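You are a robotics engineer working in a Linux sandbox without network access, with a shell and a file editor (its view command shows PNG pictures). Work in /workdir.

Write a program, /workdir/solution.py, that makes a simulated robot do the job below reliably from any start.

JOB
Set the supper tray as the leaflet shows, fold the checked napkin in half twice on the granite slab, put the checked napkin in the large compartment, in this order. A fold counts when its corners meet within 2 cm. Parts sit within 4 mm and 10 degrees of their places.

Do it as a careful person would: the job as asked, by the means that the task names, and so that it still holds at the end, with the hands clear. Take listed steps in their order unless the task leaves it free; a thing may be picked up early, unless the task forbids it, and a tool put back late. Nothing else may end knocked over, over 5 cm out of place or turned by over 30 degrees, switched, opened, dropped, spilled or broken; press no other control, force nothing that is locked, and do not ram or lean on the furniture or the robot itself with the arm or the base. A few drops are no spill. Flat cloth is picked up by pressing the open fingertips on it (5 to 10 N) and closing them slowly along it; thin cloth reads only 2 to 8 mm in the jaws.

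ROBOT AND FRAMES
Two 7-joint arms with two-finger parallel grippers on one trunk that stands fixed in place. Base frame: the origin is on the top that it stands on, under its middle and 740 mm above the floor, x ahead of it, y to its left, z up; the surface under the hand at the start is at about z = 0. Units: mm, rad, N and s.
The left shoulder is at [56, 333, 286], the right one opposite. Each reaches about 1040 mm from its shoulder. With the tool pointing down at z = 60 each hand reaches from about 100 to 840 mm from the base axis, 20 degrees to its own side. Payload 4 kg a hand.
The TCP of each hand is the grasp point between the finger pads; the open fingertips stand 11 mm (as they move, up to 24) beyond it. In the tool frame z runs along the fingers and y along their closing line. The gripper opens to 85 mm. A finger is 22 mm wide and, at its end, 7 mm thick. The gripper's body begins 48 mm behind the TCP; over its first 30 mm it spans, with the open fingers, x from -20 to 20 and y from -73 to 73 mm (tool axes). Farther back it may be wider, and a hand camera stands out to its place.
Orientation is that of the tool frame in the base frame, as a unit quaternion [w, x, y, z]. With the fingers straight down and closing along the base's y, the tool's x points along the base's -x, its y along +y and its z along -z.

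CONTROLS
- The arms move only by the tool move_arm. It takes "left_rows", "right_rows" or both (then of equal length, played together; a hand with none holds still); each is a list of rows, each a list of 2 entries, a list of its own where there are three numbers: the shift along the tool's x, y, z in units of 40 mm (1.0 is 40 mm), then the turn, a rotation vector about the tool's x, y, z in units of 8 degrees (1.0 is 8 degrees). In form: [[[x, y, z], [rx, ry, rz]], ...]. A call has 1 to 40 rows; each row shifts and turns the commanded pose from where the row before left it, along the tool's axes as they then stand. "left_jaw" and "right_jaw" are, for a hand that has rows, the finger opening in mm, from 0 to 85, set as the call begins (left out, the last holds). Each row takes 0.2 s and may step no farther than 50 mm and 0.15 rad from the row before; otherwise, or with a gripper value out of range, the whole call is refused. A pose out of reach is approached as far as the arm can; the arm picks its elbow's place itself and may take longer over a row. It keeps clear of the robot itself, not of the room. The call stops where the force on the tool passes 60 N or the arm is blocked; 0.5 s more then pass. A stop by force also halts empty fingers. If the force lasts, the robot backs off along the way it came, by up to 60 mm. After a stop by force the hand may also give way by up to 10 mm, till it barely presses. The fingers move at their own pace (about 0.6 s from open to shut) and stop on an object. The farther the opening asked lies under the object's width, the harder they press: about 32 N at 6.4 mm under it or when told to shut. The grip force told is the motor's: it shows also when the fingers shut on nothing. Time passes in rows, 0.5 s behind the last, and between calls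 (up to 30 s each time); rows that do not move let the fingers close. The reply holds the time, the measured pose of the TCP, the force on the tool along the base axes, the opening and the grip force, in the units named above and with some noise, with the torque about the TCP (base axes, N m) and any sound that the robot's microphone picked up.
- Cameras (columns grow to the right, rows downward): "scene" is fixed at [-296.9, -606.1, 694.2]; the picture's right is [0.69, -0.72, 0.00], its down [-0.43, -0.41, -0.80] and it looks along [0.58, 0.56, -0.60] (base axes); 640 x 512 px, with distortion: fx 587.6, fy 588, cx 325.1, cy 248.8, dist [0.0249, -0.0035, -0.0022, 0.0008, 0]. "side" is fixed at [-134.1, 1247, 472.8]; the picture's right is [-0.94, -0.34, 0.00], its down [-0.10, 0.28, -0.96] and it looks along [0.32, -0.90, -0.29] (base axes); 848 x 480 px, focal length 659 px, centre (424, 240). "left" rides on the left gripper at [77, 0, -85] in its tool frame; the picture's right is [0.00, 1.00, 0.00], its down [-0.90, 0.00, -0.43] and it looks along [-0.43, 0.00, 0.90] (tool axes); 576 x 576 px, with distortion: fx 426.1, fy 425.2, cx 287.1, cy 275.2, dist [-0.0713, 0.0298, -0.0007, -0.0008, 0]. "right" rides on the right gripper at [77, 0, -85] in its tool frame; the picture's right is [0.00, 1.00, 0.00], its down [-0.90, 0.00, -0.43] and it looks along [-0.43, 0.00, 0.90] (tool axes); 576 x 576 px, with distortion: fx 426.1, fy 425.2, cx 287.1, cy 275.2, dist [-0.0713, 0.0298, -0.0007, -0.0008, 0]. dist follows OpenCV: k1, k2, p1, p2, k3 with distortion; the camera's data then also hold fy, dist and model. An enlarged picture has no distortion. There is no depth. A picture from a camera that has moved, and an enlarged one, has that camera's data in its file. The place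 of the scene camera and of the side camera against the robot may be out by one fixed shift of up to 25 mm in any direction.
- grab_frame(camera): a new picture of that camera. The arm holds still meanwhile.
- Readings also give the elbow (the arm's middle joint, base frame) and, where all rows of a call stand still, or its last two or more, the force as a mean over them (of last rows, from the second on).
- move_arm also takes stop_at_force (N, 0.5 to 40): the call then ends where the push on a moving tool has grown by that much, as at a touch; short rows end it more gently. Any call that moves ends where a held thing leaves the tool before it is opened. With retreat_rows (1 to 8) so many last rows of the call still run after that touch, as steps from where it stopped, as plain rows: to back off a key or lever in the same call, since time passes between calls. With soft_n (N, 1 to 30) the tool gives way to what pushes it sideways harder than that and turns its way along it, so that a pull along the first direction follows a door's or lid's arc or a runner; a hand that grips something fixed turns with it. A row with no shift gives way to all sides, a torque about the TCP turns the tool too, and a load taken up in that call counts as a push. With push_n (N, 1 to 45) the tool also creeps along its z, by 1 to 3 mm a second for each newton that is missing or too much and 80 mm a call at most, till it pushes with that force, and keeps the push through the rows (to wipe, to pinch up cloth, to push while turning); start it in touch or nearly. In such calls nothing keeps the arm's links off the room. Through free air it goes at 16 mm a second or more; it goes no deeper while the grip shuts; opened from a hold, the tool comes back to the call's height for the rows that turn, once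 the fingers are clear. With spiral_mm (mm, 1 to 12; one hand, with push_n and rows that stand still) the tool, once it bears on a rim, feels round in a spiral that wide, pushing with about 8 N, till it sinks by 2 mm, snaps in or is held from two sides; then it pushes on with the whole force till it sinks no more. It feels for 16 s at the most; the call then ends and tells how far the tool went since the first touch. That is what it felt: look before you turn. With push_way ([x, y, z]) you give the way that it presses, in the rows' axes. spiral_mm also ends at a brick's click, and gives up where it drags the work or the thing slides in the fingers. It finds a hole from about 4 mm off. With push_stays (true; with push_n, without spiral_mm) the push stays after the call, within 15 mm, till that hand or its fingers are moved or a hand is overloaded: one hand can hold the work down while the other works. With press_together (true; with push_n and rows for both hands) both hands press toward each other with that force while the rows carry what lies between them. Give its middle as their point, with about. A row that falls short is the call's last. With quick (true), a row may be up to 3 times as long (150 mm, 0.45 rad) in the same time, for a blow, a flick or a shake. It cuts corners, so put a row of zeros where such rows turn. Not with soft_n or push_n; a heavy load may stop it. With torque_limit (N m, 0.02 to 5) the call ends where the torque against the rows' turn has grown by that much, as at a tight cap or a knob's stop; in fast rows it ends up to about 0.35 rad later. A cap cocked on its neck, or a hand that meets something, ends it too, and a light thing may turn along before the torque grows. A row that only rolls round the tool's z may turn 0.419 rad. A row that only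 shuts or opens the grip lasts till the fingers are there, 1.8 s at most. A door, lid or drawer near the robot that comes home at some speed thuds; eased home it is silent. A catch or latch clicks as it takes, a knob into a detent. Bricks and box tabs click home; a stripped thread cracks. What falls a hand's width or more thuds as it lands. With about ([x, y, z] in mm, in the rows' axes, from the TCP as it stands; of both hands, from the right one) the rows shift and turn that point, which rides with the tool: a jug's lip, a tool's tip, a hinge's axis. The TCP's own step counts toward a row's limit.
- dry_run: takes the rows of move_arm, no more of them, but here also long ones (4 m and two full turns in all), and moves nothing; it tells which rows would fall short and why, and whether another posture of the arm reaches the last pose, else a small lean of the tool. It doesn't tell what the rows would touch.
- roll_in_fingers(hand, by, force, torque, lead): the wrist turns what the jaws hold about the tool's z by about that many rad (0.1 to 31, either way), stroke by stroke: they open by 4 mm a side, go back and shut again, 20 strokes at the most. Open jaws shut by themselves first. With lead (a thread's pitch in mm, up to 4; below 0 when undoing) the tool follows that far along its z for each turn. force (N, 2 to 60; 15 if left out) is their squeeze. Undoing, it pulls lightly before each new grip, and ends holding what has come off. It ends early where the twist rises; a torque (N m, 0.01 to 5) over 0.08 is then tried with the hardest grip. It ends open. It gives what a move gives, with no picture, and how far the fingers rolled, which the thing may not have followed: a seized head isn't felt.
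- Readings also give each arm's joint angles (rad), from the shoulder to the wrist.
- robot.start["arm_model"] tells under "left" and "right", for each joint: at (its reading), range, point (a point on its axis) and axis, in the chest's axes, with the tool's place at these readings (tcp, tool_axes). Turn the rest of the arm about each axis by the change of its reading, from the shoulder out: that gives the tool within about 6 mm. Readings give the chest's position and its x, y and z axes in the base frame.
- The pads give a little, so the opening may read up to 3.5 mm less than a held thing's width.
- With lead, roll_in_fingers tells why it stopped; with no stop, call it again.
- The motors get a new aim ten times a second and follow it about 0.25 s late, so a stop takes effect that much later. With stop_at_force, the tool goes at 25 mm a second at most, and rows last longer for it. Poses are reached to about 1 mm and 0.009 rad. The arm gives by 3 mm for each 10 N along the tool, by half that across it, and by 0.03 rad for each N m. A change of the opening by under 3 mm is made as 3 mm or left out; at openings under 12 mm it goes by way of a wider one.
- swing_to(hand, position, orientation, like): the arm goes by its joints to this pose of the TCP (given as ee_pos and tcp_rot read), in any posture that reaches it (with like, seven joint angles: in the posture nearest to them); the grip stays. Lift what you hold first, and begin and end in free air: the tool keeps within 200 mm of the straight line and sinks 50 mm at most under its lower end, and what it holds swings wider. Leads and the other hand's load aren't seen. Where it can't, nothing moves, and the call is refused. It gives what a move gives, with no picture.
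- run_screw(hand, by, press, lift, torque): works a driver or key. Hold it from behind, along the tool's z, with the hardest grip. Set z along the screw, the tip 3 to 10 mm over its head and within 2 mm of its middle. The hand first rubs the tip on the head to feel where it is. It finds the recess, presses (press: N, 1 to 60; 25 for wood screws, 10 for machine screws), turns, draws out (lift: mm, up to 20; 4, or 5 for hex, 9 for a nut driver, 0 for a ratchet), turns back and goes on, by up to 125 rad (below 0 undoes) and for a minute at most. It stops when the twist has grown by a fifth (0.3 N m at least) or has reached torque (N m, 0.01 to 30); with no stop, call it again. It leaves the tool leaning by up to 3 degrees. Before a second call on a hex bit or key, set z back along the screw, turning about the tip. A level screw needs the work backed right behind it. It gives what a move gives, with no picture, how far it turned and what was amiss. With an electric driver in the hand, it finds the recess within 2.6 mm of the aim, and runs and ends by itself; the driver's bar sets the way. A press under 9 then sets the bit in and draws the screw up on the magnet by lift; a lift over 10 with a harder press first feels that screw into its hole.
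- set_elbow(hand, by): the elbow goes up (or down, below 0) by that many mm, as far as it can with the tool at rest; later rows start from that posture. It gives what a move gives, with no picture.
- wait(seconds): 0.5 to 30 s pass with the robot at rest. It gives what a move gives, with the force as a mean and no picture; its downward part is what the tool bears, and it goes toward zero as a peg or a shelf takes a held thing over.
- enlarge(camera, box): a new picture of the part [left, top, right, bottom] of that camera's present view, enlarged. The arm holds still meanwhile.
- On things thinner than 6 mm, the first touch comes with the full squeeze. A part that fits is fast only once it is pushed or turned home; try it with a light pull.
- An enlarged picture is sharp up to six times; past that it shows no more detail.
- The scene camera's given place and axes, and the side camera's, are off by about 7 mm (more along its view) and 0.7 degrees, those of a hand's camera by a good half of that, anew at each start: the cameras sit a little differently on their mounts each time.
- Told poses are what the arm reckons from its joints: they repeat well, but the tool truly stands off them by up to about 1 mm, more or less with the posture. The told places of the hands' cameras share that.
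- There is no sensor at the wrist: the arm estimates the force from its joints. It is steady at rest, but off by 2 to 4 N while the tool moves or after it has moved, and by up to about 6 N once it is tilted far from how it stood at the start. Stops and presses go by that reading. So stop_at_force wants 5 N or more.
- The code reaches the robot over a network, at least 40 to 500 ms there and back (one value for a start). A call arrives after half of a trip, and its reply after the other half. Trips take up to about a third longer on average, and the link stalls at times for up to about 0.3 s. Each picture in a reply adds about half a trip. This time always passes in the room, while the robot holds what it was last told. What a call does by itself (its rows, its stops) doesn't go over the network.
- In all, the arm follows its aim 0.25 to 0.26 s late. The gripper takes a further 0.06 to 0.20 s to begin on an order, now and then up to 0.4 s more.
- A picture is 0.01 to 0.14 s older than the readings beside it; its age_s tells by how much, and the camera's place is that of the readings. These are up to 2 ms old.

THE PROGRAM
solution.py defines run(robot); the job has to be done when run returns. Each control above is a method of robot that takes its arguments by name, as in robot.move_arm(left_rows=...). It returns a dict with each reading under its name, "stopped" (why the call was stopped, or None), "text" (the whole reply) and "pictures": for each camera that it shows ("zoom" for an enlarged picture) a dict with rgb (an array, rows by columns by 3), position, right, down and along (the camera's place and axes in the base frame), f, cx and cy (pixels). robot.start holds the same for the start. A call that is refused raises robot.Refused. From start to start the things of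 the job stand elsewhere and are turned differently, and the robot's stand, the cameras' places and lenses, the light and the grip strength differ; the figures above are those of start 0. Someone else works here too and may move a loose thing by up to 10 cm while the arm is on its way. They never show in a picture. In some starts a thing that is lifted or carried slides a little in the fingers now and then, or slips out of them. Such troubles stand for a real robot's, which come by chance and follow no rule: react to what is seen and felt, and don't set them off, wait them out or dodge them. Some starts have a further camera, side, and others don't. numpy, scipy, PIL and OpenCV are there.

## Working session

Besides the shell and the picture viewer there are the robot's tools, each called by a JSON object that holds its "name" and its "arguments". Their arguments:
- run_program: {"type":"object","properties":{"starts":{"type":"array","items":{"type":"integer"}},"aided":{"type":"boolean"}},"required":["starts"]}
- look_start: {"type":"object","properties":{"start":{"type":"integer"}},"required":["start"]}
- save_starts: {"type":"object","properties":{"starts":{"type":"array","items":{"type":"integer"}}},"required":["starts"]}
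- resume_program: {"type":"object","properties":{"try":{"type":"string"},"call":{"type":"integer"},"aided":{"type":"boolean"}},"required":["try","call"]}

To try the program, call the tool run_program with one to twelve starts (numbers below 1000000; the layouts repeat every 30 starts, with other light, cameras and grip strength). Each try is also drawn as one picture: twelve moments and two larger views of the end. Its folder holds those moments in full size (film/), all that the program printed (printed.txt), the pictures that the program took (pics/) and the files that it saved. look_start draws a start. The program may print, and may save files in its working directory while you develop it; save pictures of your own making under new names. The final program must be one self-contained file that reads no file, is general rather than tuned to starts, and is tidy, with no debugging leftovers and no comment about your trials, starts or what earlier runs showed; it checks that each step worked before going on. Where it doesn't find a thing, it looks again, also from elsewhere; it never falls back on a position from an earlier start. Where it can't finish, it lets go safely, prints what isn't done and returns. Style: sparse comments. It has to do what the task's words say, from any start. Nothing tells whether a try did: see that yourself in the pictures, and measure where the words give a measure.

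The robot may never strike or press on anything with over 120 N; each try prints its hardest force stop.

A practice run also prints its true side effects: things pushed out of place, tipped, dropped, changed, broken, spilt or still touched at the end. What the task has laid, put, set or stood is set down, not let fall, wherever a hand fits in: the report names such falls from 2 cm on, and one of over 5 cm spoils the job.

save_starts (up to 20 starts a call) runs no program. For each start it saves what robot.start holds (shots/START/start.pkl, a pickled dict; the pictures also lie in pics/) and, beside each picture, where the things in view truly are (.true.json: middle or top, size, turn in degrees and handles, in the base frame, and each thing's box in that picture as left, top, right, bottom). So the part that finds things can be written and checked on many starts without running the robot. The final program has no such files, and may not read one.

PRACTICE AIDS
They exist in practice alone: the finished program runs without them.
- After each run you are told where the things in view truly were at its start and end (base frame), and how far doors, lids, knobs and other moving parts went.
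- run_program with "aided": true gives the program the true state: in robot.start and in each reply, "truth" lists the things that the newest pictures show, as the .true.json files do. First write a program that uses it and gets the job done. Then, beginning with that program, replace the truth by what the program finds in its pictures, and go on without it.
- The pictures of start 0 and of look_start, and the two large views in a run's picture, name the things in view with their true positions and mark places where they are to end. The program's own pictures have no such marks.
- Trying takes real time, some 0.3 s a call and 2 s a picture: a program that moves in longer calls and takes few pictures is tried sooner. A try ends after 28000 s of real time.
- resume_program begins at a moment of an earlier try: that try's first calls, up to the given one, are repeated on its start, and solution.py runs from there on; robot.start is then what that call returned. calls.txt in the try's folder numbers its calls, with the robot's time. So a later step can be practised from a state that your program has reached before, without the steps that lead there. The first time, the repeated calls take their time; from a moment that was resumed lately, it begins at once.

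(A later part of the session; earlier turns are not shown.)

```bash
cd /workdir; for r in 049 050 051; do echo "== $r"; for d in runs/${r}_*; do echo -n "${d#*start} "; grep -h '^LOC' $d/log.txt | sed 's/LOC //; s/, /,/g' | awk '/^two/{on=1} on' | grep -v -E '^(use|moved|stopped|held|dbg|turned)' | sed "s/'//g; s/rim:[-0-9.]*,//; s/,eased:[0-9.]*//" | tr '\n' '|' | cut -c1-700; echo; done; done
```

```text
== 049
12240 two [-3,5] [-9,-1] [-15,1] sp 15 t35 {size: [157,161]}|before3 [4,-3] [11,2] [16,1] sp 16 t35 {rim: -1.6,jut: [15,8,19,3]}|shut3 [1,-6] [5,-1] [8,-5] sp 9 t45 {gap: 3.3 np.float64(0.0)}|up [-10,-4] [-11,1] [-29,-6] sp 30 t222 {gap: 3.3}|end [4,-3] [10,0] [17,-2] sp 17 t30 {off: [-6,7],size: [160,160]}|

12241 two [3,1] [-5,-30] [-4,-18] sp 32 t44 {size: [170,155]}|before3 [-2,-1] [3,32] [4,21] sp 34 t46 {rim: -1.1,jut: [13,7,11,7]}|shut3 [-4,-2] [-5,31] [-4,17] sp 33 t45 {gap: 3.2 np.float64(0.23)}|up [-5,-2] [-7,32] [-9,17] sp 34 t216 {gap: 3.2}|end [1,-2] [-28,1] [-16,4] sp 29 t40 {off: [-12,11],size: [170,159]}|

12243 two [5,1] [-3,-34] [0,-18] sp 36 t40 {size: [172,159]}|

12263 two [-6,2] [-11,-16] [-22,-22] sp 31 t29 {size: [168,160]}|before3 [5,-1] [10,18] [21,25] sp 33 t29 {rim: -1.8,jut: [16,11,21,0]}|shut3 [1,-4] [-1,13] [7,19] sp 24 t47 {gap: 3.2 np.float64(0.0)}|up [-4,-5] [-17,9] [-18,16] sp 25 t224 {gap: 3.2}|end [3,-3] [6,15] [19,22] sp 30 t28 {off: [1,11],size: [162,166]}|

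12272 two [1,7] [-7,6] [-14,4] sp 15 t32 {size: [157,157]}|before3 [2,-4] [9,-4] [17,-1] sp 17 t28 {rim: -1.2,jut: [19,12,20,3]}|shut3 [2,-5] [6,-6] [12,-5] sp 13 t46 {gap: 3.2 np.float64(0.0)}|up [0,-6] [1,-7] [1,-7] sp 7 t222 {gap: 3.2}|end [2,-5] [9,-7] [18,-5] sp 19 t28 {off: [5,7],size: [160,157]}|

12274 two [-39,58] [8,-5] [9,14] sp 79 t34 {size: [161,158]}|

12276 two [2,0] [9,-3] [4,7] sp 11 t44 {size: [159,159]}|before3 [-2,-1] [-9,2] [-4,-8] sp 11 t44 {rim: -2.4,jut: [15,22,13,17]}|shut3 [-3,-1] [-10,2] [-8,-10] sp 13 t44 {gap: 2.7 np.float64(0.22)}|up [-10,-2] [-12,0] [-12,-9] sp 15 t219 {gap: 2.7}|end [-1,-4] [2,-13] [11,-3] sp 13 t42 {off: [1,9],size: [160,162]}|

12277 two [-6,5] [-10,6] [-19,-1] sp 19 t34 {size: [155,156]}|before3 [6,-4] [10,-6] [19,1] sp 19 t32 {rim: -1.3,jut: [16,12,22,3]}|shut3 [5,-5] [6,-8] [12,-3] sp 12 t48 {gap: 2.7 np.float64(0.0)}|up [-4,-6] [-11,-9] [-21,-8] sp 22 t225 {gap: 2.7}|end [5,-5] [8,-8] [20,-3] sp 20 t30 {off: [1,4],size: [157,157]}|

12305 two [5,1] [-5,-30] [-6,-20] sp 33 t45 {size: [169,156]}|before3 [-5,-1] [4,31] [6,20] sp 33 t46 {rim: -2.4,jut: [18,9,13,7]}|shut3 [-4,-3] [-5,29] [-4,15] sp 32 t46 {gap: 2.9 np.float64(0.22)}|up [-5,-2] [-10,31] [-13,19] sp 33 t222 {gap: 2.9}|end [3,-4] [-27,-4] [-17,4] sp 30 t42 {off: [-19,8],size: [166,167]}|

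12309 two [0,-2] [-11,-31] [-13,-20] sp 33 t46 {size: [169,156]}|before3 [0,2] [10,33] [12,21] sp 34 t46 {rim: -1.3,jut: [13,4,13,1]}|shut3 [-9,1] [-11,31] [-14,24] sp 33 t45 {gap: 2.9 np.float64(0.23)}|up [-6,1] [-7,33] [-77,53] sp 93 t216 {gap: 2.9}|end [-2,-8] [-29,0] [-18,117] sp 126 t40 {off: [-6,24],size: [170,173]}|

12311 two [-3,5] [-3,-1] [-10,-4] sp 11 t31 {size: [162,157]}|before3 [3,-5] [2,1] [9,3] sp 10 t30 {rim: -1.8,jut: [9,10,12,3]}|shut3 [0,-7] [-1,-2] [2,2] sp 9 t40 {gap: 2.8 np.float64(0.0)}|up [-5,-7] [-6,-2] [-10,1] sp 10 t209 {gap: 2.8}|end [3,-6] [2,0] [7,2] sp 9 t29 {off: [4,15],size: [155,161]}|

12313 two [-2,2] [-6,-6] [-13,-10] sp 16 t31 {size: [157,163]}|before3 [2,-2] [6,5] [13,8] sp 15 t31 {rim: -0.9,jut: [14,10,16,3]}|shut3 [-1,-5] [0,2] [3,5] sp 11 t43 {gap: 3.1 np.float64(0.0)}|up [-6,-4] [-12,2] [-18,5] sp 19 t216 {gap: 3.1}|end [0,-3] [2,3] [10,5] sp 13 t31 {off: [6,10],size: [156,156]}|

== 050
12600 two [-5,4] [0,0] [-8,-5] sp 9 t30 {size: [156,157]}|before3 [4,-5] [0,-1] [9,4] sp 10 t29 {rim: -2.1,jut: [5,9,9,0]}|shut3 [1,-6] [-5,-4] [0,1] sp 7 t41 {gap: 2.6 0.0,f: (-91,)}|up [-3,-6] [-12,-4] [-18,-1] sp 18 t214 {gap: 2.6}|end [4,-5] [1,-3] [8,1] sp 8 t28 {off: [0,7],size: [157,159]}|

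12601 two [-1,-3] [13,-9] [4,-3] sp 16 t46 {size: [161,157]}|before3 [1,2] [-12,8] [-3,2] sp 14 t41 {rim: -1.0,jut: [4,17,5,8]}|shut3 [-3,0] [-18,3] [-12,-5] sp 18 t43 {gap: 3.1 0.22,f: (-91,)}|up [-7,1] [-8,6] [-31,-8] sp 32 t222 {gap: 3.1}|end [-1,-1] [0,-21] [3,-8] sp 21 t40 {off: [-10,3],size: [159,162]}|

12603 two [-2,-2] [12,-11] [2,-9] sp 17 t60 {size: [162,159]}|before3 [3,1] [-9,11] [0,8] sp 16 t54 {rim: -1.5,jut: [3,15,6,6]}|shut3 [1,1] [-12,9] [-8,5] sp 15 t55 {gap: 3.2 0.22,f: (-91,)}|up [-2,2] [-7,11] [-21,7] sp 22 t221 {gap: 2.9}|end [-2,1] [-4,-16] [-4,-2] sp 17 t44 {off: [-6,1],size: [165,162]}|

12623 two [-5,4] [-1,2] [-11,-5] sp 12 t36 {size: [158,157]}|before3 [5,-5] [2,-3] [13,3] sp 13 t33 {rim: -1.9,jut: [4,7,9,-4]}|shut3 [3,-6] [-3,-6] [3,-2] sp 7 t41 {gap: 3.2 0.0,f: (-91,)}|up [-6,-7] [-14,-4] [-23,0] sp 23 t214 {gap: 3.2}|end [3,-5] [1,-4] [12,1] sp 12 t34 {off: [6,2],size: [160,158]}|

12632 two [-6,2] [1,3] [-9,-5] sp 13 t29 {size: [156,157]}|before3 [5,-3] [0,-3] [11,4] sp 13 t29 {rim: -2.7,jut: [4,9,9,-2]}|shut3 [3,-4] [-2,-6] [5,2] sp 11 t38 {gap: 2.9 0.0,f: (-91,)}|up [-2,-4] [-9,-6] [-14,0] sp 14 t214 {gap: 2.9}|end [6,-2] [0,-4] [6,3] sp 9 t36 {off: [10,2],size: [151,158]}|

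12634 two [11,3] [16,-6] [10,4] sp 17 t37 {size: [161,159]}|before3 [-12,-3] [-16,7] [-10,-4] sp 17 t34 {rim: -0.7,jut: [13,18,1,11]}|shut3 [-7,-3] [-13,5] [-10,-9] sp 14 t44 {gap: 3.3 0.22,f: (-91,)}|up [-1,-3] [-2,6] [-7,-6] sp 13 t221 {gap: 3.3}|end [3,-13] [-2,-19] [8,-10] sp 19 t30 {off: [-7,-1],size: [166,162]}|

12636 two [-3,-3] [9,-13] [2,-8] sp 16 t38 {size: [159,158]}|before3 [1,0] [-10,10] [-3,4] sp 15 t32 {rim: -1.9,jut: [5,17,6,9]}|shut3 [-3,-3] [-15,4] [-9,-3] sp 16 t44 {gap: 3.2 0.22,f: (-91,)}|up [-2,-2] [-4,5] [-12,-2] sp 12 t222 {gap: 3.2}|end [0,-1] [-4,-16] [2,-3] sp 16 t33 {off: [-1,-1],size: [161,157]}|

12642 two [-5,-2] [9,-6] [-1,-3] sp 15 t52 {size: [158,157]}|before3 [5,1] [-9,5] [1,2] sp 15 t51 {rim: -1.4,jut: [6,20,11,10]}|shut3 [2,0] [-8,3] [-2,0] sp 10 t52 {gap: 2.3 0.22,f: (-91,)}|up [-11,0] [-11,3] [-108,-6] sp 108 t217 {gap: 2.3}|end [-3,-1] [2,-22] [7,22] sp 44 t45 {off: [0,11],size: [158,170]}|

12665 two [-2,-2] [11,-13] [3,-9] sp 17 t57 {size: [161,158]}|before3 [3,3] [-8,16] [0,10] sp 18 t52 {rim: -2.4,jut: [0,11,3,3]}|shut3 [-3,1] [-12,12] [-9,7] sp 17 t42 {gap: 2.3 0.22,f: (-91,)}|up [-1,2] [-3,15] [-76,27] sp 81 t210 {gap: 2.3}|end [-2,-4] [18,-22] [4,114] sp 137 t39 {off: [-4,15],size: [173,158]}|

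12669 two [-2,-5] [13,-14] [5,-7] sp 19 t39 {size: [161,160]}|before3 [3,4] [-11,15] [-3,8] sp 19 t39 {rim: -1.7,jut: [3,18,6,10]}|shut3 [-4,1] [-17,10] [-12,0] sp 20 t43 {gap: 2.8 0.22,f: (-91,)}|up [-12,1] [-18,10] [-21,2] sp 21 t221 {gap: 2.8}|end [-3,-1] [-6,-19] [57,34] sp 82 t43 {off: [-5,2],size: [168,165]}|

12673 two [-4,4] [0,3] [-10,-2] sp 11 t32 {size: [154,157]}|before3 [4,-4] [0,-3] [11,2] sp 12 t31 {rim: -1.1,jut: [4,8,8,-3]}|shut3 [2,-5] [-1,-6] [5,-2] sp 7 t41 {gap: 2.9 0.0,f: (-91,)}|up [-2,-4] [-6,-5] [-8,-2] sp 8 t214 {gap: 2.9}|end [3,-4] [-3,-6] [60,-73] sp 94 t28 {off: [2,1],size: [157,159]}|

12682 two [-2,-1] [13,-10] [5,-5] sp 17 t39 {size: [161,160]}|before3 [1,1] [-13,10] [-4,4] sp 17 t39 {rim: -1.8,jut: [4,18,5,9]}|shut3 [-3,1] [-13,10] [-8,4] sp 16 t41 {gap: 2.3 0.22,f: (-91,)}|up [-4,3] [-22,14] [-23,9] sp 26 t218 {gap: 2.3}|end [-3,-2] [-4,-20] [-3,-3] sp 20 t36 {off: [-5,6],size: [160,165]}|

== 051
12960 two [-5,5] [1,1] [-6,-2] sp 8 t29 {size: [157,157]}|variant {L: 0,g3: 70}|before3 [4,-4] [-1,0] [7,2] sp 8 t29 {rim: -3.0,jut: [5,10,9,2]}|shut3 [2,-6] [-5,-4] [1,-1] sp 7 t37 {gap: 3.2 0.0,f: (-91,)}|up [-2,-6] [-4,-2] [-12,-1] sp 12 t215 {gap: 3.2}|mid [-1,-5] [-3,-2] [-16,-4] sp 16 t206 |mid [-2,-5] [-4,-2] [-31,-12] sp 34 t164 |mid [1,-5] [-3,-2] [-15,-7] sp 17 t77 |mid [1,-6] [-7,-4] [-7,-3] sp 9 t47 |end [3,-4] [-3,-2] [4,1] sp 8 t30 {off: [99,-470],size: [157,159]}|variant {L: 1,g3: 70}|before3 [4,-3] [-3,-2] [5,1] sp 9 t26 {rim: -3.0,jut: [10,17,14,9]}|shut3 [3,-6] [-7,-6] [-8,-8] sp 11 t44 {gap: 3.2 0.0,f: (-91,)}|up [-4,-6] [-7,-3] [-21,-5] sp 22 t217 {gap: 3.2}|mid [-1,-6] [-7,-3]

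12961 two [-1,-1] [4,-7] [-4,-3] sp 9 t63 {size: [157,157]}|variant {L: 0,g3: 70}|before3 [-2,-3] [-6,3] [1,-2] sp 9 t51 {rim: -2.5,jut: [12,16,10,9]}|shut3 [-2,-5] [-10,0] [-7,-6] sp 10 t51 {gap: 2.7 0.0,f: (180,)}|up [-1,-4] [-8,2] [-24,-8] sp 25 t219 {gap: 2.7}|mid [-1,-3] [-8,2] [-32,-17] sp 36 t216 |mid [0,-4] [-6,2] [-39,-39] sp 55 t176 |mid [-2,-4] [-6,2] [-18,-11] sp 21 t85 |mid [-1,-4] [-11,0] [-7,-4] sp 11 t57 |end [-2,-2] [-7,2] [2,-2] sp 10 t40 {off: [-2,-326],size: [160,159]}|variant {L: 1,g3: 70}|before3 [-2,-2] [-7,2] [1,-2] sp 9 t37 {rim: -2.6,jut: [12,17,10,9]}|shut3 [-4,-4] [-10,-2] [-7,0] sp 10 t47 {gap: 2.3 0.0,f: (180,)}|trouble missed|end [-4,-3] [-9,-2] [-1,-2] sp 9 t37 {off

12963 two [1,-7] [-4,-9] [-11,-3] sp 13 t43 {size: [156,160]}|variant {L: 0,g3: 70}|before3 [0,6] [5,9] [12,3] sp 12 t40 {rim: -3.0,jut: [18,13,18,6]}|shut3 [-3,3] [-4,6] [-8,3] sp 9 t47 {gap: 2.1 0.0,f: (179,)}|trouble missed|end [-1,4] [1,2] [9,-1] sp 11 t42 {off: [-47,-467],size: [158,160]}|variant {L: 1,g3: 70}|before3 [-1,4] [1,2] [9,-1] sp 11 t41 {rim: -2.9,jut: [19,17,18,9]}|shut3 [0,4] [0,1] [-3,0] sp 5 t44 {gap: 2.1 0.0,f: (179,)}|trouble missed|end [-1,3] [-1,0] [7,-3] sp 10 t42 {off: [-48,-466],size: [157,159]}|variant {L: 1,g3: 55}|before3 [-1,3] [-1,0] [7,-3] sp 10 t42 {rim: -3.1,jut: [19,19,18,11]}|shut3 [-6,0] [-6,-3] [-1,-7] sp 9 t45 {gap: 2.3 0.0,f: (179,)}|trouble missed|end [-2,

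12992 two [-2,5] [2,-1] [-5,-2] sp 8 t29 {size: [156,158]}|variant {L: 1,g3: 70}|before3 [2,-5] [-2,1] [6,2] sp 8 t28 {rim: -0.7,jut: [3,7,5,-1]}|shut3 [-1,-8] [-5,-2] [-1,-3] sp 8 t41 {gap: 2.8 0.0,f: (-91,)}|up [-3,-7] [-4,-2] [-49,-19] sp 53 t214 {gap: 2.8}|mid [-2,-7] [-15,-3] [-57,-32] sp 65 t209 |mid [-4,-7] [-10,-1] [-61,-37] sp 71 t169 |mid [0,-6] [-2,-2] [-48,-28] sp 55 t93 |mid [-4,-7] [-11,-4] [-13,-4] sp 14 t60 |mid [0,-7] [-5,-2] [-3,-1] sp 7 t41 |end [1,-5] [-2,-1] [7,0] sp 9 t32 {off: [93,-471],size: [158,160]}|variant {L: 1,g3: 55}|before3 [1,-5] [-2,-1] [7,0] sp 9 t30 {rim: -1.1,jut: [7,10,8,1]}|shut3 [0,-6] [-4,-3] [-2,-4] sp 6 t41 {gap: 3.2 0.0,f: (-91,)}|up [-5,-7] [-6,-3] [-13

12994 two [4,1] [5,-5] [3,7] sp 12 t37 {size: [158,162]}|variant {L: 1,g3: 70}|before3 [-4,-3] [-5,2] [-2,-10] sp 12 t31 {rim: -1.1,jut: [19,20,15,17]}|shut3 [-3,-5] [-7,-1] [-3,-17] sp 17 t46 {gap: 2.8 0.0,f: (179,)}|up [0,-5] [-2,-1] [-4,-17] sp 17 t219 {gap: 2.8}|mid [-1,-5] [-2,-1] [-5,-16] sp 17 t214 |mid [0,-4] [-1,0] [-5,-16] sp 17 t174 |mid [-3,-5] [-5,-2] [-5,-17] sp 18 t98 |mid [-2,-5] [-8,-2] [-4,-18] sp 18 t64 |mid [-4,-5] [-6,-1] [-4,-17] sp 17 t46 |end [-5,-3] [-9,0] [-3,-14] sp 15 t34 {off: [2,-471],size: [157,160]}|variant {L: 1,g3: 55}|before3 [-6,-3] [-9,0] [-3,-13] sp 14 t34 {rim: -0.8,jut: [21,24,15,18]}|shut3 [-5,-4] [-7,-1] [-4,-19] sp 19 t46 {gap: 2.8 0.0,f: (179,)}|up [-2,-

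12996 two [0,-2] [7,-3] [1,6] sp 11 t34 {size: [159,160]}|variant {L: 1,g3: 70}|before3 [-1,2] [-8,3] [-2,-6] sp 11 t33 {rim: -1.6,jut: [15,22,14,16]}|shut3 [-4,0] [-12,-1] [-9,-12] sp 15 t47 {gap: 2.9 0.0,f: (179,)}|up [-12,1] [-16,-1] [-24,-12] sp 27 t220 {gap: 2.9}|mid [-12,1] [-17,0] [-22,-10] sp 24 t217 |mid [-16,1] [-31,-6] [-47,-26] sp 53 t175 |mid [-16,1] [-26,-3] [-35,-17] sp 38 t99 |mid [-8,1] [-11,0] [-11,-9] sp 14 t66 |mid [-5,3] [-9,2] [-7,-8] sp 11 t46 |end [-2,2] [-9,0] [0,-9] sp 13 t35 {off: [-2,-327],size: [158,160]}|variant {L: 1,g3: 55}|before3 [-1,1] [-9,0] [0,-9] sp 13 t35 {rim: -1.7,jut: [15,23,14,14]}|shut3 [-10,0] [-15,-1] [-7,-12] sp 15 t47 {gap: 2.9 0.0,f: (179,)}|up [-15

13025 two [5,2] [3,-10] [-2,-4] sp 12 t36 {size: [162,162]}|variant {L: 1,g3: 55}|before3 [-5,-1] [-3,11] [3,4] sp 12 t36 {rim: -2.2,jut: [16,14,11,8]}|shut3 [-8,-3] [-9,9] [-3,1] sp 13 t45 {gap: 2.7 0.0,f: (179,)}|up [-6,-2] [-8,10] [-12,3] sp 13 t218 {gap: 2.7}|mid [-8,-2] [-10,11] [-12,4] sp 15 t213 |mid [-6,-2] [-8,10] [-10,3] sp 13 t173 |mid [-5,-3] [-10,9] [-9,2] sp 13 t96 |mid [-3,-3] [-11,8] [-6,2] sp 14 t63 |mid [-3,-2] [-14,5] [-6,1] sp 15 t43 |end [-7,-4] [-7,8] [5,4] sp 14 t36 {off: [5,-458],size: [164,159]}|variant {L: 2,g3: 62}|before3 [-8,-3] [-6,10] [6,4] sp 16 t36 {rim: -2.6,jut: [18,16,10,4]}|shut3 [-9,-5] [-14,0] [-3,7] sp 14 t44 {gap: 2.3 0.0,f: (179,)}|trouble missed|end [-8,-

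13029 two [3,1] [8,0] [7,12] sp 14 t34 {size: [160,159]}|variant {L: 1,g3: 55}|before3 [-2,0] [-8,0] [-6,-12] sp 13 t33 {rim: -2.7,jut: [17,23,15,21]}|shut3 [-2,-2] [-6,-3] [-2,-21] sp 21 t45 {gap: 2.9 0.0,f: (179,)}|up [-3,-2] [-3,-4] [-1,-19] sp 19 t221 {gap: 2.9}|mid [-2,-2] [-2,-4] [0,-20] sp 20 t218 |mid [-2,-2] [-2,-4] [1,-19] sp 19 t174 |mid [-1,-2] [-3,-4] [0,-19] sp 19 t100 |mid [-1,-2] [-4,-4] [-2,-21] sp 21 t65 |mid [-2,-2] [-5,-4] [-2,-20] sp 20 t44 |end [-2,-1] [-9,-3] [-2,-16] sp 16 t34 {off: [3,-327],size: [160,161]}|variant {L: 2,g3: 62}|before3 [-3,-1] [-9,-2] [-3,-16] sp 16 t33 {rim: -2.9,jut: [17,23,14,17]}|shut3 [-4,-1] [-11,-3] [-6,-18] sp 19 t46 {gap: 2.9 0.0,f: (179,)}|up [-

13033 two [0,7] [2,7] [-2,9] sp 9 t32 {size: [157,158]}|variant {L: 1,g3: 55}|before3 [-1,-8] [-3,-8] [1,-10] sp 10 t32 {rim: -1.0,jut: [13,15,12,11]}|shut3 [0,-10] [-4,-12] [-2,-16] sp 16 t37 {gap: 3.3 0.0,f: (-91,)}|up [-1,-9] [-12,-14] [-10,-15] sp 18 t213 {gap: 3.3}|mid [-3,-10] [-13,-14] [-12,-16] sp 20 t209 |mid [-2,-9] [-11,-13] [-10,-15] sp 18 t168 |mid [-5,-10] [-15,-14] [-13,-16] sp 21 t91 |mid [0,-10] [-10,-13] [-8,-15] sp 17 t58 |mid [0,-11] [-5,-12] [-5,-16] sp 17 t39 |end [0,-9] [-2,-10] [2,-11] sp 11 t38 {off: [89,-464],size: [157,157]}|variant {L: 2,g3: 62}|before3 [0,-8] [-1,-9] [3,-10] sp 10 t39 {rim: -1.6,jut: [18,19,18,15]}|shut3 [-1,-12] [-5,-14] [-2,-17] sp 17 t39 {gap: 3.3 0

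13057 two [-5,2] [-1,2] [-12,-4] sp 13 t31 {size: [155,158]}|variant {L: 2,g3: 62}|before3 [4,-3] [1,-1] [12,2] sp 12 t31 {rim: -0.9,jut: [6,9,10,-2]}|shut3 [2,-3] [-3,-4] [5,0] sp 9 t40 {gap: 2.8 0.0,f: (-91,)}|up [-6,-5] [-12,-6] [-15,-2] sp 15 t214 {gap: 2.8}|mid [-4,-5] [-8,-5] [-21,-7] sp 22 t209 |mid [-4,-5] [-7,-5] [-27,-15] sp 31 t169 |mid [-3,-5] [-7,-5] [-19,-11] sp 22 t124 |mid [1,-5] [-2,-5] [0,-2] sp 5 t79 |mid [3,-3] [-1,-4] [5,0] sp 7 t48 |end [2,-3] [0,-4] [11,1] sp 12 t40 {off: [82,-468],size: [160,155]}|variant {L: 0,g3: 70}|before3 [2,-4] [-1,-5] [10,0] sp 12 t35 {rim: -0.7,jut: [14,17,16,6]}|shut3 [-1,-6] [-4,-8] [2,-5] sp 9 t44 {gap: 3.1 0.0,f: (-91,)}|up [-1,-6] [-5,-8] [-18,

13062 two [0,1] [5,-4] [-1,2] sp 8 t51 {size: [156,159]}|variant {L: 2,g3: 62}|before3 [0,-2] [-5,3] [0,-4] sp 9 t49 {rim: -2.2,jut: [12,17,12,12]}|shut3 [0,-3] [-8,1] [-4,-8] sp 10 t50 {gap: 2.8 0.0,f: (179,)}|up [-3,-3] [-9,2] [-17,-8] sp 19 t221 {gap: 2.8}|mid [-2,-3] [-11,1] [-18,-10] sp 21 t216 |mid [-2,-2] [-8,2] [-17,-9] sp 19 t176 |mid [-1,-3] [-12,-1] [-16,-15] sp 22 t127 |mid [-1,-3] [-15,-2] [-10,-11] sp 15 t83 |mid [-1,-2] [-11,0] [-5,-7] sp 11 t53 |end [0,-2] [-5,2] [4,-4] sp 11 t41 {off: [-2,-462],size: [160,161]}|variant {L: 0,g3: 70}|before3 [0,-2] [-4,2] [4,-4] sp 10 t41 {rim: -2.3,jut: [18,22,18,14]}|shut3 [-3,-7] [-9,-4] [-2,-4] sp 10 t51 {gap: 11.6 0.0,f: (179,)}|shut3 [-2,-10]

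13073 two [-6,5] [0,4] [-8,-2] sp 10 t30 {size: [156,158]}|variant {L: 2,g3: 62}|before3 [4,-6] [-1,-4] [9,1] sp 11 t29 {rim: -1.2,jut: [3,8,7,-2]}|shut3 [0,-6] [-7,-8] [1,-1] sp 11 t40 {gap: 2.9 0.0,f: (-91,)}|up [-2,-6] [-20,-10] [-22,-3] sp 22 t212 {gap: 2.9}|mid [-2,-6] [-20,-12] [-26,-8] sp 27 t210 |mid [-3,-6] [-18,-11] [-36,-17] sp 40 t168 |mid [-1,-6] [-17,-12] [-21,-9] sp 23 t123 |mid [1,-6] [-10,-10] [-7,-4] sp 14 t78 |mid [0,-6] [-10,-9] [-4,-2] sp 13 t49 |end [4,-5] [-1,-7] [7,0] sp 11 t37 {off: [43,-469],size: [157,159]}|variant {L: 0,g3: 70}|before3 [4,-5] [-2,-7] [7,-1] sp 11 t36 {rim: -1.7,jut: [12,18,16,9]}|shut3 [1,-7] [-4,-11] [0,-2] sp 12 t39 {gap: 2.9 0.0,f: (-91,)}|up [-1,-7]
```

```bash
cd /workdir; grep -n -A14 "def lay" dev/z0.py | cut -c1-330; grep -n "LAND\|^V *=\|^TUNE" dev/z0.py dev/w2.py dev/w3.py | cut -c1-420; for d in runs/051_*; do echo -n "${d#*start} "; grep -h '^LOC' $d/log.txt | sed 's/LOC //; s/, /,/g' | awk '/^two/{on=1} on' | grep -E '^(variant|before3|shut3|end|trouble)' | sed "s/'//g" | sed -E 's/^variant \{L: (.),g3: (..)\}/L\1 g\2/; s/^before3 .* sp ([0-9]+) .*jut: (\[.*\]).*/sp\1 j\2/; s/^shut3.*gap: ([0-9.]+).*/g\1/; s/^end .* (\[[-0-9,]*\]) sp ([0-9]+) .*/->\2 \1 |/; s/trouble //' | tr '\n' ' '; echo; done
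```

```text
dev/w2.py:1:TUNE = dict(jut=12, deep=6, jaw=40, inset=80, press=55, tend=20, land=50, L=0, zend=14)
dev/w2.py:2:LAND = [((190, 190, 0), (150, 148, 0), (80, 72, 5), (40, 40, 12), (12, 22, 18)),
dev/w2.py:7:    offset = (foot - self.centre) @ np.cross(UP, -inward); land = LAND[TUNE['L']]
dev/w2.py:30:V = [dict(), dict(jut=17, deep=12, land=42), dict(jut=9, deep=3, jaw=48, L=2), dict(L=1)]
dev/w3.py:1:TUNE = dict(jut=17, deep=12, jaw=40, inset=68, press=48, land=54, L=1, edge=3, ct=0, trace=1, high=255)
dev/w3.py:2:LAND = {1: ((190, 190, 0), (150, 148, 0), (80, 72, 5), (40, 40, 12), (12, 22, 22), (0, 14, 28)),
dev/w3.py:8:    offset = (foot - self.centre) @ np.cross(UP, -inward); land = LAND[TUNE['L']]; ct = TUNE['ct']
12960 L0 g70 sp8 j[5,10,9,2] g3.2 ->8 [4,1] | L1 g70 sp9 j[10,17,14,9] g3.2 ->10 [9,0] | L1 g55 sp10 j[9,13,12,3] g2.3 missed ->10 [8,-2] | L2 g62 sp10 j[11,15,13,5] g2.3 missed ->11 [2,0] | 
12961 L0 g70 sp9 j[12,16,10,9] g2.7 ->10 [2,-2] | L1 g70 sp9 j[12,17,10,9] g2.3 missed ->9 [-1,-2] | L1 g55 sp9 j[19,24,16,17] g2.7 ->10 [2,-3] | L2 g62 sp11 j[16,20,12,9] g2.0 missed ->15 [-4,-2] | 
12963 L0 g70 sp12 j[18,13,18,6] g2.1 missed ->11 [9,-1] | L1 g70 sp11 j[19,17,18,9] g2.1 missed ->10 [7,-3] | L1 g55 sp10 j[19,19,18,11] g2.3 missed ->10 [5,-6] | L2 g62 sp10 j[17,17,16,10] g2.3 missed ->8 [4,-5] | 
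12992 L1 g70 sp8 j[3,7,5,-1] g2.8 ->9 [7,0] | L1 g55 sp9 j[7,10,8,1] g3.2 ->10 [8,1] | L2 g62 sp10 j[11,13,10,3] g2.8 ->14 [11,2] | L0 g70 sp14 j[13,15,13,2] g2.8 ->15 [10,2] | 
12994 L1 g70 sp12 j[19,20,15,17] g2.8 ->15 [-3,-14] | L1 g55 sp14 j[21,24,15,18] g2.8 ->15 [-6,-13] | L2 g62 sp15 j[17,20,8,14] g2.8 ->19 [-4,-10] | L0 g70 sp19 j[17,25,6,11] g2.8 ->18 [-3,-7] | 
12996 L1 g70 sp11 j[15,22,14,16] g2.9 ->13 [0,-9] | L1 g55 sp13 j[15,23,14,14] g2.9 ->15 [3,-9] | L2 g62 sp15 j[17,23,13,11] g2.3 missed ->13 [0,-6] | L0 g70 sp13 j[21,28,15,15] g3.1 ->27 [9,-3] | 
13025 L1 g55 sp12 j[16,14,11,8] g2.7 ->14 [5,4] | L2 g62 sp16 j[18,16,10,4] g2.3 missed ->14 [4,5] | L0 g70 sp16 j[19,19,11,6] g3.5 ->103 [76,-37] | 
13029 L1 g55 sp13 j[17,23,15,21] g2.9 ->16 [-2,-16] | L2 g62 sp16 j[17,23,14,17] g2.9 ->14 [-3,-14] | L0 g70 sp14 j[17,26,12,17] g2.9 ->16 [-6,-14] | L1 g70 sp15 j[15,25,10,16] g2.9 ->14 [-5,-12] | 
13033 L1 g55 sp10 j[13,15,12,11] g3.3 ->11 [2,-11] | L2 g62 sp10 j[18,19,18,15] g3.3 ->14 [4,-13] | L0 g70 sp13 j[16,18,15,12] g3.3 ->19 [2,-19] | L1 g70 sp19 j[15,17,14,10] g2.6 ->20 [4,-20] | 
13057 L2 g62 sp12 j[6,9,10,-2] g2.8 ->12 [11,1] | L0 g70 sp12 j[14,17,16,6] g3.1 ->16 [16,-1] | L1 g70 sp15 j[15,15,17,2] g2.8 ->15 [14,-6] | L1 g55 sp16 j[15,14,15,0] g2.8 ->135 [126,15] | 
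13062 L2 g62 sp9 j[12,17,12,12] g2.8 ->11 [4,-4] | L0 g70 sp10 j[18,22,18,14] g11.6 g2.8 ->59 [44,-37] | 
13073 L2 g62 sp11 j[3,8,7,-2] g2.9 ->11 [7,0] | L0 g70 sp11 j[12,18,16,9] g2.9 ->9 [7,-1] | L1 g70 sp9 j[12,14,16,9] g2.9 ->9 [5,-1] | L1 g55 sp9 j[13,14,15,11] g2.9 ->9 [2,-2] | 
```

```bash
cd /workdir; grep -n -B1 -A22 "def lay(" dev/z0.py | tail -12 | cut -c1-300; cat dev/w2.py | head -20 | cut -c1-330; ls runs/052_*/ | head -30; cat dev/xp.py | head -60 | cut -c1-200
```

```text
TUNE = dict(jut=12, deep=6, jaw=40, inset=80, press=55, tend=20, land=50, L=0, zend=14)
LAND = [((190, 190, 0), (150, 148, 0), (80, 72, 5), (40, 40, 12), (12, 22, 18)),
        ((190, 170, 10), (145, 130, 15), (75, 66, 20), (35, 36, 20), (12, 22, 20)),
        ((150, 190, 0), (125, 135, 0), (75, 80, 5), (35, 45, 12), (10, 22, 18))]
def lay2(self, box, facings, foot, jut):
    chain, inward, options = self.hand.chain, self.inward, []
    offset = (foot - self.centre) @ np.cross(UP, -inward); land = LAND[TUNE['L']]
    for facing, flip in product(facings, (90, -90)):
        end = box + TUNE['land'] * way(facing) + offset * way(facing + 90)
        lift = [chain.eased(tips_at(at(foot + far * inward, z), heading(-inward), flip, tilt)) for far, z, tilt in ((15, 60, 35), (45, 120, 20), (90, 195, 0), (110, 230, 0))]
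        down = [chain.eased(tips_at(at(end - far * way(facing), z + box[2]), facing, flip, tilt)) for far, z, tilt in ((land[0][0], 230, 0), *land, (0, TUNE['zend'], TUNE['tend']))]
        if min(norm((p - chain.base)[:2]) for p, _ in subdivide(lift[-1], down, 40)) > 190:
            options.append((abs(wrap(facing - heading(-inward))) / 400, scoop(foot, inward, jut, -flip, TUNE['jaw'], TUNE['deep']) + lift + down))
    if INCARRY[0] and TUNE.get('noted') != COUNT[0]: _note(self, 'drawn', jut=round(float(jut), 1))
    return options
def transport(N, box, facings):
    N.carry(partial(lay2, N, box, facings), N.aside, inset=TUNE['inset'], jut=TUNE['jut'], press=TUNE['press'], jaw=TUNE['jaw'], gaps=(1, 9), spare=('tray',))
    N.look(box, 330); _note(N, 'laid', off=ri((at(TRUTH['checked napkin']['centre'], 0) - box)[:2]), size=ri(N.outline.size))
def run(robot):
    T = setup2(robot); N = Napkin(T); n = start_no()//30; log('LOC variant', start_no() % 30); base = dict(TUNE)
runs/052_start100021/:
calls.txt
film
film.png
pics
printed.txt
solution.py

runs/052_start100053/:
calls.txt
film
film.png
pics
printed.txt
solution.py

runs/052_start100103/:
calls.txt
film
film.png
pics
printed.txt
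solution.py

runs/052_start100110/:
calls.txt
film
film.png
pics
printed.txt
NAMES = dict(cup='soup cup', cover='soup cup cover', dish='relish dish', salt='salt pot', pepper='pepper pot', spoon='beech soup spoon')
COUNT = [0]; LAST = {}; HELD = [None]; TAG = ['']
_logged2 = Hand.call
def tpose(n):
    t = TRUTH[NAMES[n]]; return at(t['centre'], t['foot_top_z'][0]), turn(UP, t['yaw'] + 90)
def _watch(self, control, **k):
    try: r = _logged2(self, control, **k)
    except self.robot.Refused as e: log('LOC refused', control, e); raise
    COUNT[0] += 1
    if r.get('stopped') and 'stop_at_force' not in k: log('LOC stopped', r['stopped'])
    if 'spiral_mm' in k: log('LOC spiral', [l for l in r['text'].split('\n') if 'spiral' in l or 'touch' in l or 'felt' in l])
    for n, t in TRUTH.items():
        if 'centre' not in t or n in ('empanada', 'checked napkin'): continue
        s = np.array([*t['centre'], t.get('yaw', 0), t.get('tilt', 0)], float)
        if HELD[0] and n == NAMES[HELD[0]]: pass
        elif n in LAST and (norm((s - LAST[n])[:3]) > 2.5 or s[4] - LAST[n][4] > 3): log('LOC moved', n, LAST[n], s, 'call', COUNT[0], control, self.pose[0])
        LAST[n] = s
    return r
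Hand.call = _watch
_picture = Hand.picture
def _tagged(self):
    v = _picture(self)
    with open('views.pkl', 'ab') as f: pickle.dump(dict(tag=TAG[0], call=COUNT[0], side=self.side, pose=self.pose, gap=self.gap, mount=self.mount, wood=self.wood, truth=dict(TRUTH), tray=self.room.tra
    return v
Hand.picture = _tagged
def trace(owner, name, show=None, tag=True):
    f = getattr(owner, name) if owner else globals()[name]
    def g(*a, **k):
        old = TAG[0]; part = next((x for x in a if isinstance(x, Part)), None) or next((x.part for x in a if isinstance(x, Move)), None)
        if tag: TAG[0] = name + (' ' + part.name if part else '')
        if name == 'put': HELD[0] = part.name
        try: r = f(*a, **k)
        except Trouble as e: log('LOC trouble in', name, e); raise
        finally:
            TAG[0] = old
            if name == 'put': HELD[0] = None
        if show:
            text = show(r, part, *a)
            if text is not None: log('LOC', name, part.name if part else '', text, '#%d' % COUNT[0])
        return r
    setattr(owner, name, g) if owner else globals().__setitem__(name, g)
def err(part): return (part.pose[0] - tpose(part.name)[0]) if NAMES[part.name] in TRUTH else None
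trace(Table, 'overview'); trace(Table, 'use', lambda r, p, T, h: (h.side, T.room.tray, h.mount) if r else None)
trace(Table, 'survey', lambda r, p, T, o: ([l[0] for l in T.room.leaflets], [(q.name, q.pose[0][:2]) for q in T.parts]))
trace(Table, 'look_for'); trace(Table, 'take', lambda r, p, T, m: None if r else (r, m.hand.gap, err(p))); trace(Table, 'put', lambda r, p, T, m: None if r else r)
trace(Table, 'sits', lambda r, p, T, h, _, *x: (bool(r), 'off', (p.pose[0] - T.place_of(p))[:2], 'true', NAMES[p.name] in TRUTH and (tpose(p.name)[0] - T.place_of(p, np.array([*TRUTH['supper tray']['c
trace(Table, 'see_tray', lambda r, p, T, v, span: r - T.room.tray if norm(r - T.room.tray) > 3 or norm(r - T.room.tray) == 0 else None, False)
trace(Hand, 'travel', None, False)
trace(None, 'plan_move', lambda r, p, *a: None if r else 'none')
```

```bash
cd /workdir; f=runs/051_start12960/solution.py; grep -n "^TUNE\|^V *=" $f | cut -c1-700; awk '/class Napkin/{on=1} on' $f | awk '/def scoop|def lay|def take|def draw_over|def second_fold|def pinch|def grab/{p=1} /def (first_fold|note|survey|look|swivel|drag|see_rim|whole|setup)/{p=0} p' | cut -c1-260 | head -120; grep -n -A12 "^def scoop" $f | cut -c1-220
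```

```text
1349:TUNE = dict(a=45, phi=32, p=122, eu=0, ev=15, h=15, last=0, k=2, tilt=38, tend=30, rise=48, press1=35, a2=68, phi2=0, p2=80, ev2=21, eu2=3, h2=15, rise2=52,
1814:V = [dict(L=0, g3=70), dict(L=1, g3=70), dict(L=1, g3=55), dict(L=2, g3=62)]
    def draw_over(self, side, inset, want, z, press):
        """Draws the cloth till it juts over the slab's edge, `inset` from a corner; gives that spot and the jut."""
        for left in range(4, -1, -1):
            self.see_rim(6)
            inward = self.inward
            corner, other = self.corner(-inward, side), self.corner(-inward, -side)
            grip = self.edge(corner + inset * unit(other - corner), inward)
            jut, spin = (self.rim - grip) @ inward, wrap(heading(inward) - heading(self.squared(inward)))
            if abs(jut - want) < 2 and abs(spin) < 3 or not left:
                return grip + jut * inward, jut
            point = self.edge((corner + other) / 2, inward) + press * inward
            shift = ((self.rim - point - turn(UP, spin) @ (grip - point)) @ inward - want) * inward
            self.drag(point, shift, [np.cross(UP, inward)], [spin])
            self.look(at(self.outline.centre, 0) + shift - 30 * inward, 470 + 50 * (z == CLOTH), z)

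    def carry(self, options, jaw, name, spare=LOW):
        hand = self.hand
        best = hand.easiest(options, jaw, spare)
        if best is None:
            raise Trouble("the napkin's edge is out of reach")
        path = best[1]
        hand.travel(path, jaw=jaw)
        self.note('before' + name)
        hand.move(path[1:2], step=15, settle=1)
        hand.move(path[2:5], step=3)
        hand.stay(jaw=0)
        self.note('shut' + name, gap=hand.gap, eased=round(float(best[0]), 2), f=best[2:] or None)
        if hand.gap > 6:
            hand.stay(jaw=jaw)
            hand.stay(jaw=0)
            self.note('shut' + name, gap=hand.gap)
        if name == '3' and hand.gap < 2.45:
            hand.stay(jaw=jaw)
            hand.move(path[3:0:-1] + path[:1], step=6)
            raise Trouble('missed')
        if name == '3':
            hand.move(path[5:8], step=25)
            self.note('up', gap=hand.gap)
            path = path[3:]
            while len(path) > 6:
                hand.move(path[5:6], step=25); self.note('mid'); path = path[1:]
        stop = hand.move(path[5:], step=25)
        self.note('held' + name, gap=hand.gap, stop=stop)
        hand.stay(jaw=22)
        p, r = hand.pose
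        hand.move([(p + 8 * UP - 12 * r[:, 2], r), (p + 70 * UP - 25 * r[:, 2], r)], step=25)

    def second_fold(self):
        self.loose = -TUNE['end2'] * self.aside
        self.swivel(self.loose, 323, 60)
        self.look(self.fold(self.loose, TUNE['a2'], TUNE['phi2'], TUNE['p2'], CLOTH + 1.5, '2'), 380, CLOTH + 6)

    def put_away(self):
        """Takes the folded napkin by its loose edges, lets it hang and trails it into the compartment."""
        box = self.room.on_tray(COMPARTMENT)
        self.swivel(self.inward, 160, 80)
        self.lay(box, self.room.tray[2] + np.array([90, 0, -90, 180]))
        self.look(box, 330, TRAY_FLOOR + 7)

    def lay(self, box, facings):
        hand = self.hand
        grip, jut = self.draw_over(-self.loose, TUNE['g3'], TUNE['jut'], CLOTH + 2, TUNE['press'])
        inward, options = self.inward, []
        offset = (grip - at(self.outline.centre, 0)) @ np.cross(UP, -inward)
        for facing, flip in product(facings, (90, -90)):
            end, back = box + TUNE['land'] * way(facing) + offset * way(facing + 90), -way(facing)
            path = scoop(grip, inward, jut, -flip, TUNE['jaw3'], TUNE['deep'])
            path += [hand.chain.eased(tips_at(at(grip + far * inward, z), heading(-inward), flip, tilt))
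                     for far, z, tilt in ((15, 60, 35), (45, 120, 20), (90, 195, 0))]
            path += [hand.chain.eased(tips_at(at(end + far * back, z + box[2]), facing, flip, tilt)) for far, z, tilt in LANDINGS[TUNE['L']]]
            if min(norm((p - hand.chain.base)[:2]) for p, _ in subdivide(path[7], path[8:], 40)) > 190:
                options.append((abs(wrap(facing - heading(-inward))) / 400, path, round(facing)))
        self.carry(options, TUNE['jaw3'], '3', LOW + ("tray",))

import os, time, pickle
from itertools import combinations
np.set_printoptions(precision=1, suppress=True, linewidth=200)
LOG = open('log.txt', 'a')
def log(*a): print(*a, file=LOG, flush=True)
def start_no(): return int(os.getcwd().split('start')[-1].split('_')[0])
_call = Hand.call
TRUTH = {}
def _logged(self, control, **k):
    t = time.time()
    r = _call(self, control, **k); h = self.side
    for x in r.get('truth', []): TRUTH[x['name']] = x
    if h+'_ee_pos' in r:
        known = ('_ee_pos','_tcp_rot','_ft_force','_torque','_finger_gap','_grasp_force','_joint angles','_elbow','chest','time','joints allow','mean force','stops so far')
        extra = [l[:200] for l in r['text'].split('\n') if not any(x in l.split(':')[0] for x in known)]
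        log('%.1f' % r['time'], control, h, {a: (len(v) if 'rows' in a and not isinstance(v, int) else v) for a, v in k.items() if a not in ('hand','position','orientation','like')}, '->', r[h+'_ee_pos'], 'F', r[h+'_ft_force'], 'T', r[h+'_torque'], 'gap', r[h+
    return r
Hand.call = _logged
def zoom_at(H, cam, P, size):
    c = H.robot.start['pictures'][cam]
    d = np.array(P, float) - c['position']; z = d @ c['along']
    u, v = c['cx'] + c['f']*(d @ c['right'])/z, c['cy'] + c['f']*(d @ c['down'])/z
    h, w = c['rgb'].shape[:2]; a = min(w/2, size/2*c['f']/z); b = a*h/w
    u = np.clip(u, a, w-a); v = np.clip(v, b, h-b)
    return H.call('enlarge', camera=cam, box=[int(x) for x in (u-a, v-b, u+a, v+b)])['pictures']['zoom']
def own(): return np.array(TRUTH['checked napkin']['own_corners'])
def pinch(H, pose, jaw, force=7, lift=0.0):
    p, R = pose; p = p + (TIP - reach_of_tips(jaw))*R[:, 2] + lift*UP
    H.move([(p + 2*UP, R)], step=20, jaw=jaw)
    H.stay(3, push_n=force)
    H.stay(2, push_n=force, jaw=0)
    log('pinched', H.gap)
def release(H, v, kind, z0, opening=22):
    H.stay(1, jaw=opening)
    p, R = H.pose
    if kind == 0:
        H.move([(p + 8*UP - 12*R[:, 2], R), (p - 25*R[:, 2] + 70*UP, R)], step=25)
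    else:
        low = (hand_points(int(opening))[:40*3] @ R.T + p)[:, 2].min()
        low = (hand_points(int(opening)) @ R.T + p)[:, 2].min()
        p = p + (z0 + 1.5 - low)*UP
        H.move([(p, R), (p + kind*v, R), (p + (kind + 10)*v + 70*UP, R)], step=12)
import json
def rec(kind, **k):
    with open('rec.jsonl', 'a') as f: print(json.dumps(dict(kind=kind, **k), default=lambda x: np.round(np.asarray(x, float), 1).tolist()), file=f)
def loc(F): return np.array([[(k - F.K1) @ F.u, (k - F.K1) @ F.v, k[2]] for k in own()[F.order]])
1362:def scoop(foot, inward, jut, flip, jaw, deep):
1363-    """The way of a finger that slips under the jutting cloth and lifts it off the slab."""
1364-    lean = TUNE['theta']
1365-    r = tips_at(foot, heading(inward), flip, -lean)[1]
1366-    low = 7 * np.sin(np.radians(lean)) + 0.5
1367-    lift = jaw / 2 * (np.cos(np.radians(lean)) * inward + np.sin(np.radians(lean)) * UP) - reach_of_tips(jaw) * r[:, 2]
1368-    return [(at(foot + far * inward, z) + lift, r) for far, z in ((-jut - 9, 60), (-jut - 9, low), (-1, low), (0, low + 9.5), (deep, low + 9.5))]
1369-
1370-
1371-class Napkin:
1372-    """Folds the napkin and lays it in the tray."""
1373-
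1374-    def __init__(self, table):
```

```bash
cd /workdir; f=runs/051_start12960/solution.py; sed -n 1349,1356p $f | cut -c1-500; grep -n -A4 "^LANDINGS" $f | cut -c1-300; grep -n "TUNE.update\|TUNE\[.*\] *=" $f | cut -c1-200; grep -n "put_away" -A6 runs/052_start100021/solution.py | head -12 | cut -c1-200;  grep -n "def lay_paths" -A16 runs/052_start100021/solution.py | cut -c1-200
```

```text
TUNE = dict(a=45, phi=32, p=122, eu=0, ev=15, h=15, last=0, k=2, tilt=38, tend=30, rise=48, press1=35, a2=68, phi2=0, p2=80, ev2=21, eu2=3, h2=15, rise2=52,
            theta=42, want=10.5, dforce=4, jut=12, deep=12, tend3=25, land=54, press=48, jaw3=40, g3=70, end2=1, L=0)
LANDINGS = [((190, 190, 9), (150, 148, 15), (70, 62, 30), (25, 32, 25), (0, 14, 25)),
            ((190, 190, 0), (150, 148, 0), (80, 72, 5), (40, 40, 12), (12, 22, 22), (0, 14, 28)),
            ((190, 190, 9), (150, 150, 15), (70, 105, 25), (25, 62, 35), (5, 32, 35), (0, 14, 30))]


def tips_at(point, facing, flip, tilt=0.0):
1351:LANDINGS = [((190, 190, 9), (150, 148, 15), (70, 62, 30), (25, 32, 25), (0, 14, 25)),
1352-            ((190, 190, 0), (150, 148, 0), (80, 72, 5), (40, 40, 12), (12, 22, 22), (0, 14, 28)),
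1353-            ((190, 190, 9), (150, 150, 15), (70, 105, 25), (25, 62, 35), (5, 32, 35), (0, 14, 30))]
1354-
1355-
1412:        TUNE.update(dict(eu=2, ev2=14, eu2=-3, jut=14) if self.inward is far else dict(eu=-4, ev2=23, eu2=3, jut=12))
1807:            TUNE.update(V[(n + i) % len(V)]); log('LOC variant', V[(n + i) % len(V)])
1583:    def put_away(self):
1584-        self.table.find_tray(self.hand)
1585-        self.swivel(self.inward, 80)
1586-        self.carry(self.lay_paths, self.aside, inset=58 if self.in_front else 68, jut=17, press=48, jaw=40,
1587-                   gaps=(2.45, 4.2), spare=("tray",))
1588-        box = self.room.on_tray(COMPARTMENT)
1589-        self.look(box, 330)
--
1601:              ("fold it again", napkin.second_fold), ("put it in the large compartment", napkin.put_away)]
1602-    for done, (_, step) in enumerate(steps):
1603-        try:
1604-            step()
1550:    def lay_paths(self, foot, jut):
1551-        """Ways to let the folded napkin hang from its loose edges and trail it into the compartment."""
1552-        chain, inward, box, options = self.hand.chain, self.inward, self.room.on_tray(COMPARTMENT), []
1553-        offset = (foot - self.centre) @ np.cross(UP, -inward)
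1554-        for facing, flip in product(self.room.tray[2] + np.array([90, 0, -90]), (90, -90)):
1555-            end = box + 54 * way(facing) + offset * way(facing + 90)
1556-            lift = [chain.eased(tips_at(at(foot + far * inward, z), heading(-inward), flip, tilt))
1557-                    for far, z, tilt in ((15, 60, 35), (45, 120, 20), (90, 195, 0), (110, 255, 0))]
1558-            land = [chain.eased(tips_at(at(end - far * way(facing), z), facing, flip, tilt))
1559-                    for far, z, tilt in ((190, 255, 0), (190, 190, 0), (150, 148, 0), (80, 72, 5), (40, 40, 12),
1560-                                         (12, 22, 22), (0, 14, 28))]
1561-            if min(norm((p - chain.base)[:2]) for p, _ in subdivide(lift[-1], land, 40)) > 190:
1562-                path = scoop(foot, inward, jut, -flip, 40, 12) + lift + land
1563-                options.append((abs(wrap(facing - heading(-inward))) / 400, path))
1564-        return options
1565-
1566-    def first_fold(self):
```

```bash
cd /workdir; head -3 runs/052_start100053/calls.txt | cut -c1-300; for d in runs/052_*; do echo "$d $(cat $d/printed.txt | cut -c1-110) | $(wc -l < $d/calls.txt)"; done; tail -22 runs/052_start100292/calls.txt 2>/dev/null | cut -c1-200
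```

```text
1 4.8 s move_arm
2 10.2 s move_arm
3 10.5 s grab_frame
runs/052_start100021 Stopped: no way to take the cup to its place. Not done: set the cup, set the cover, set the dish, set the salt | 52
runs/052_start100053 Stopped: the napkin is out of reach. Not done: put it in the large compartment | 201
runs/052_start100103 Stopped: no way to take the pepper to its place. Not done: set the pepper, set the spoon, check the tray, fold | 130
runs/052_start100110 Stopped: the spoon doesn't sit in its place. Not done: set the spoon, check the tray, fold the napkin, fold it | 229
runs/052_start100142 The tray is set and the folded napkin lies in it. | 257
runs/052_start100183 The tray is set and the folded napkin lies in it. | 260
runs/052_start100207 The tray is set and the folded napkin lies in it. | 252
runs/052_start100236 The tray is set and the folded napkin lies in it. | 224
runs/052_start100264 Stopped: the napkin is out of reach. Not done: put it in the large compartment | 213
runs/052_start100301 The tray is set and the folded napkin lies in it. | 268
runs/052_start100328 The tray is set and the folded napkin lies in it. | 225
runs/052_start100355 Stopped: the napkin is out of reach. Not done: put it in the large compartment | 252
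```

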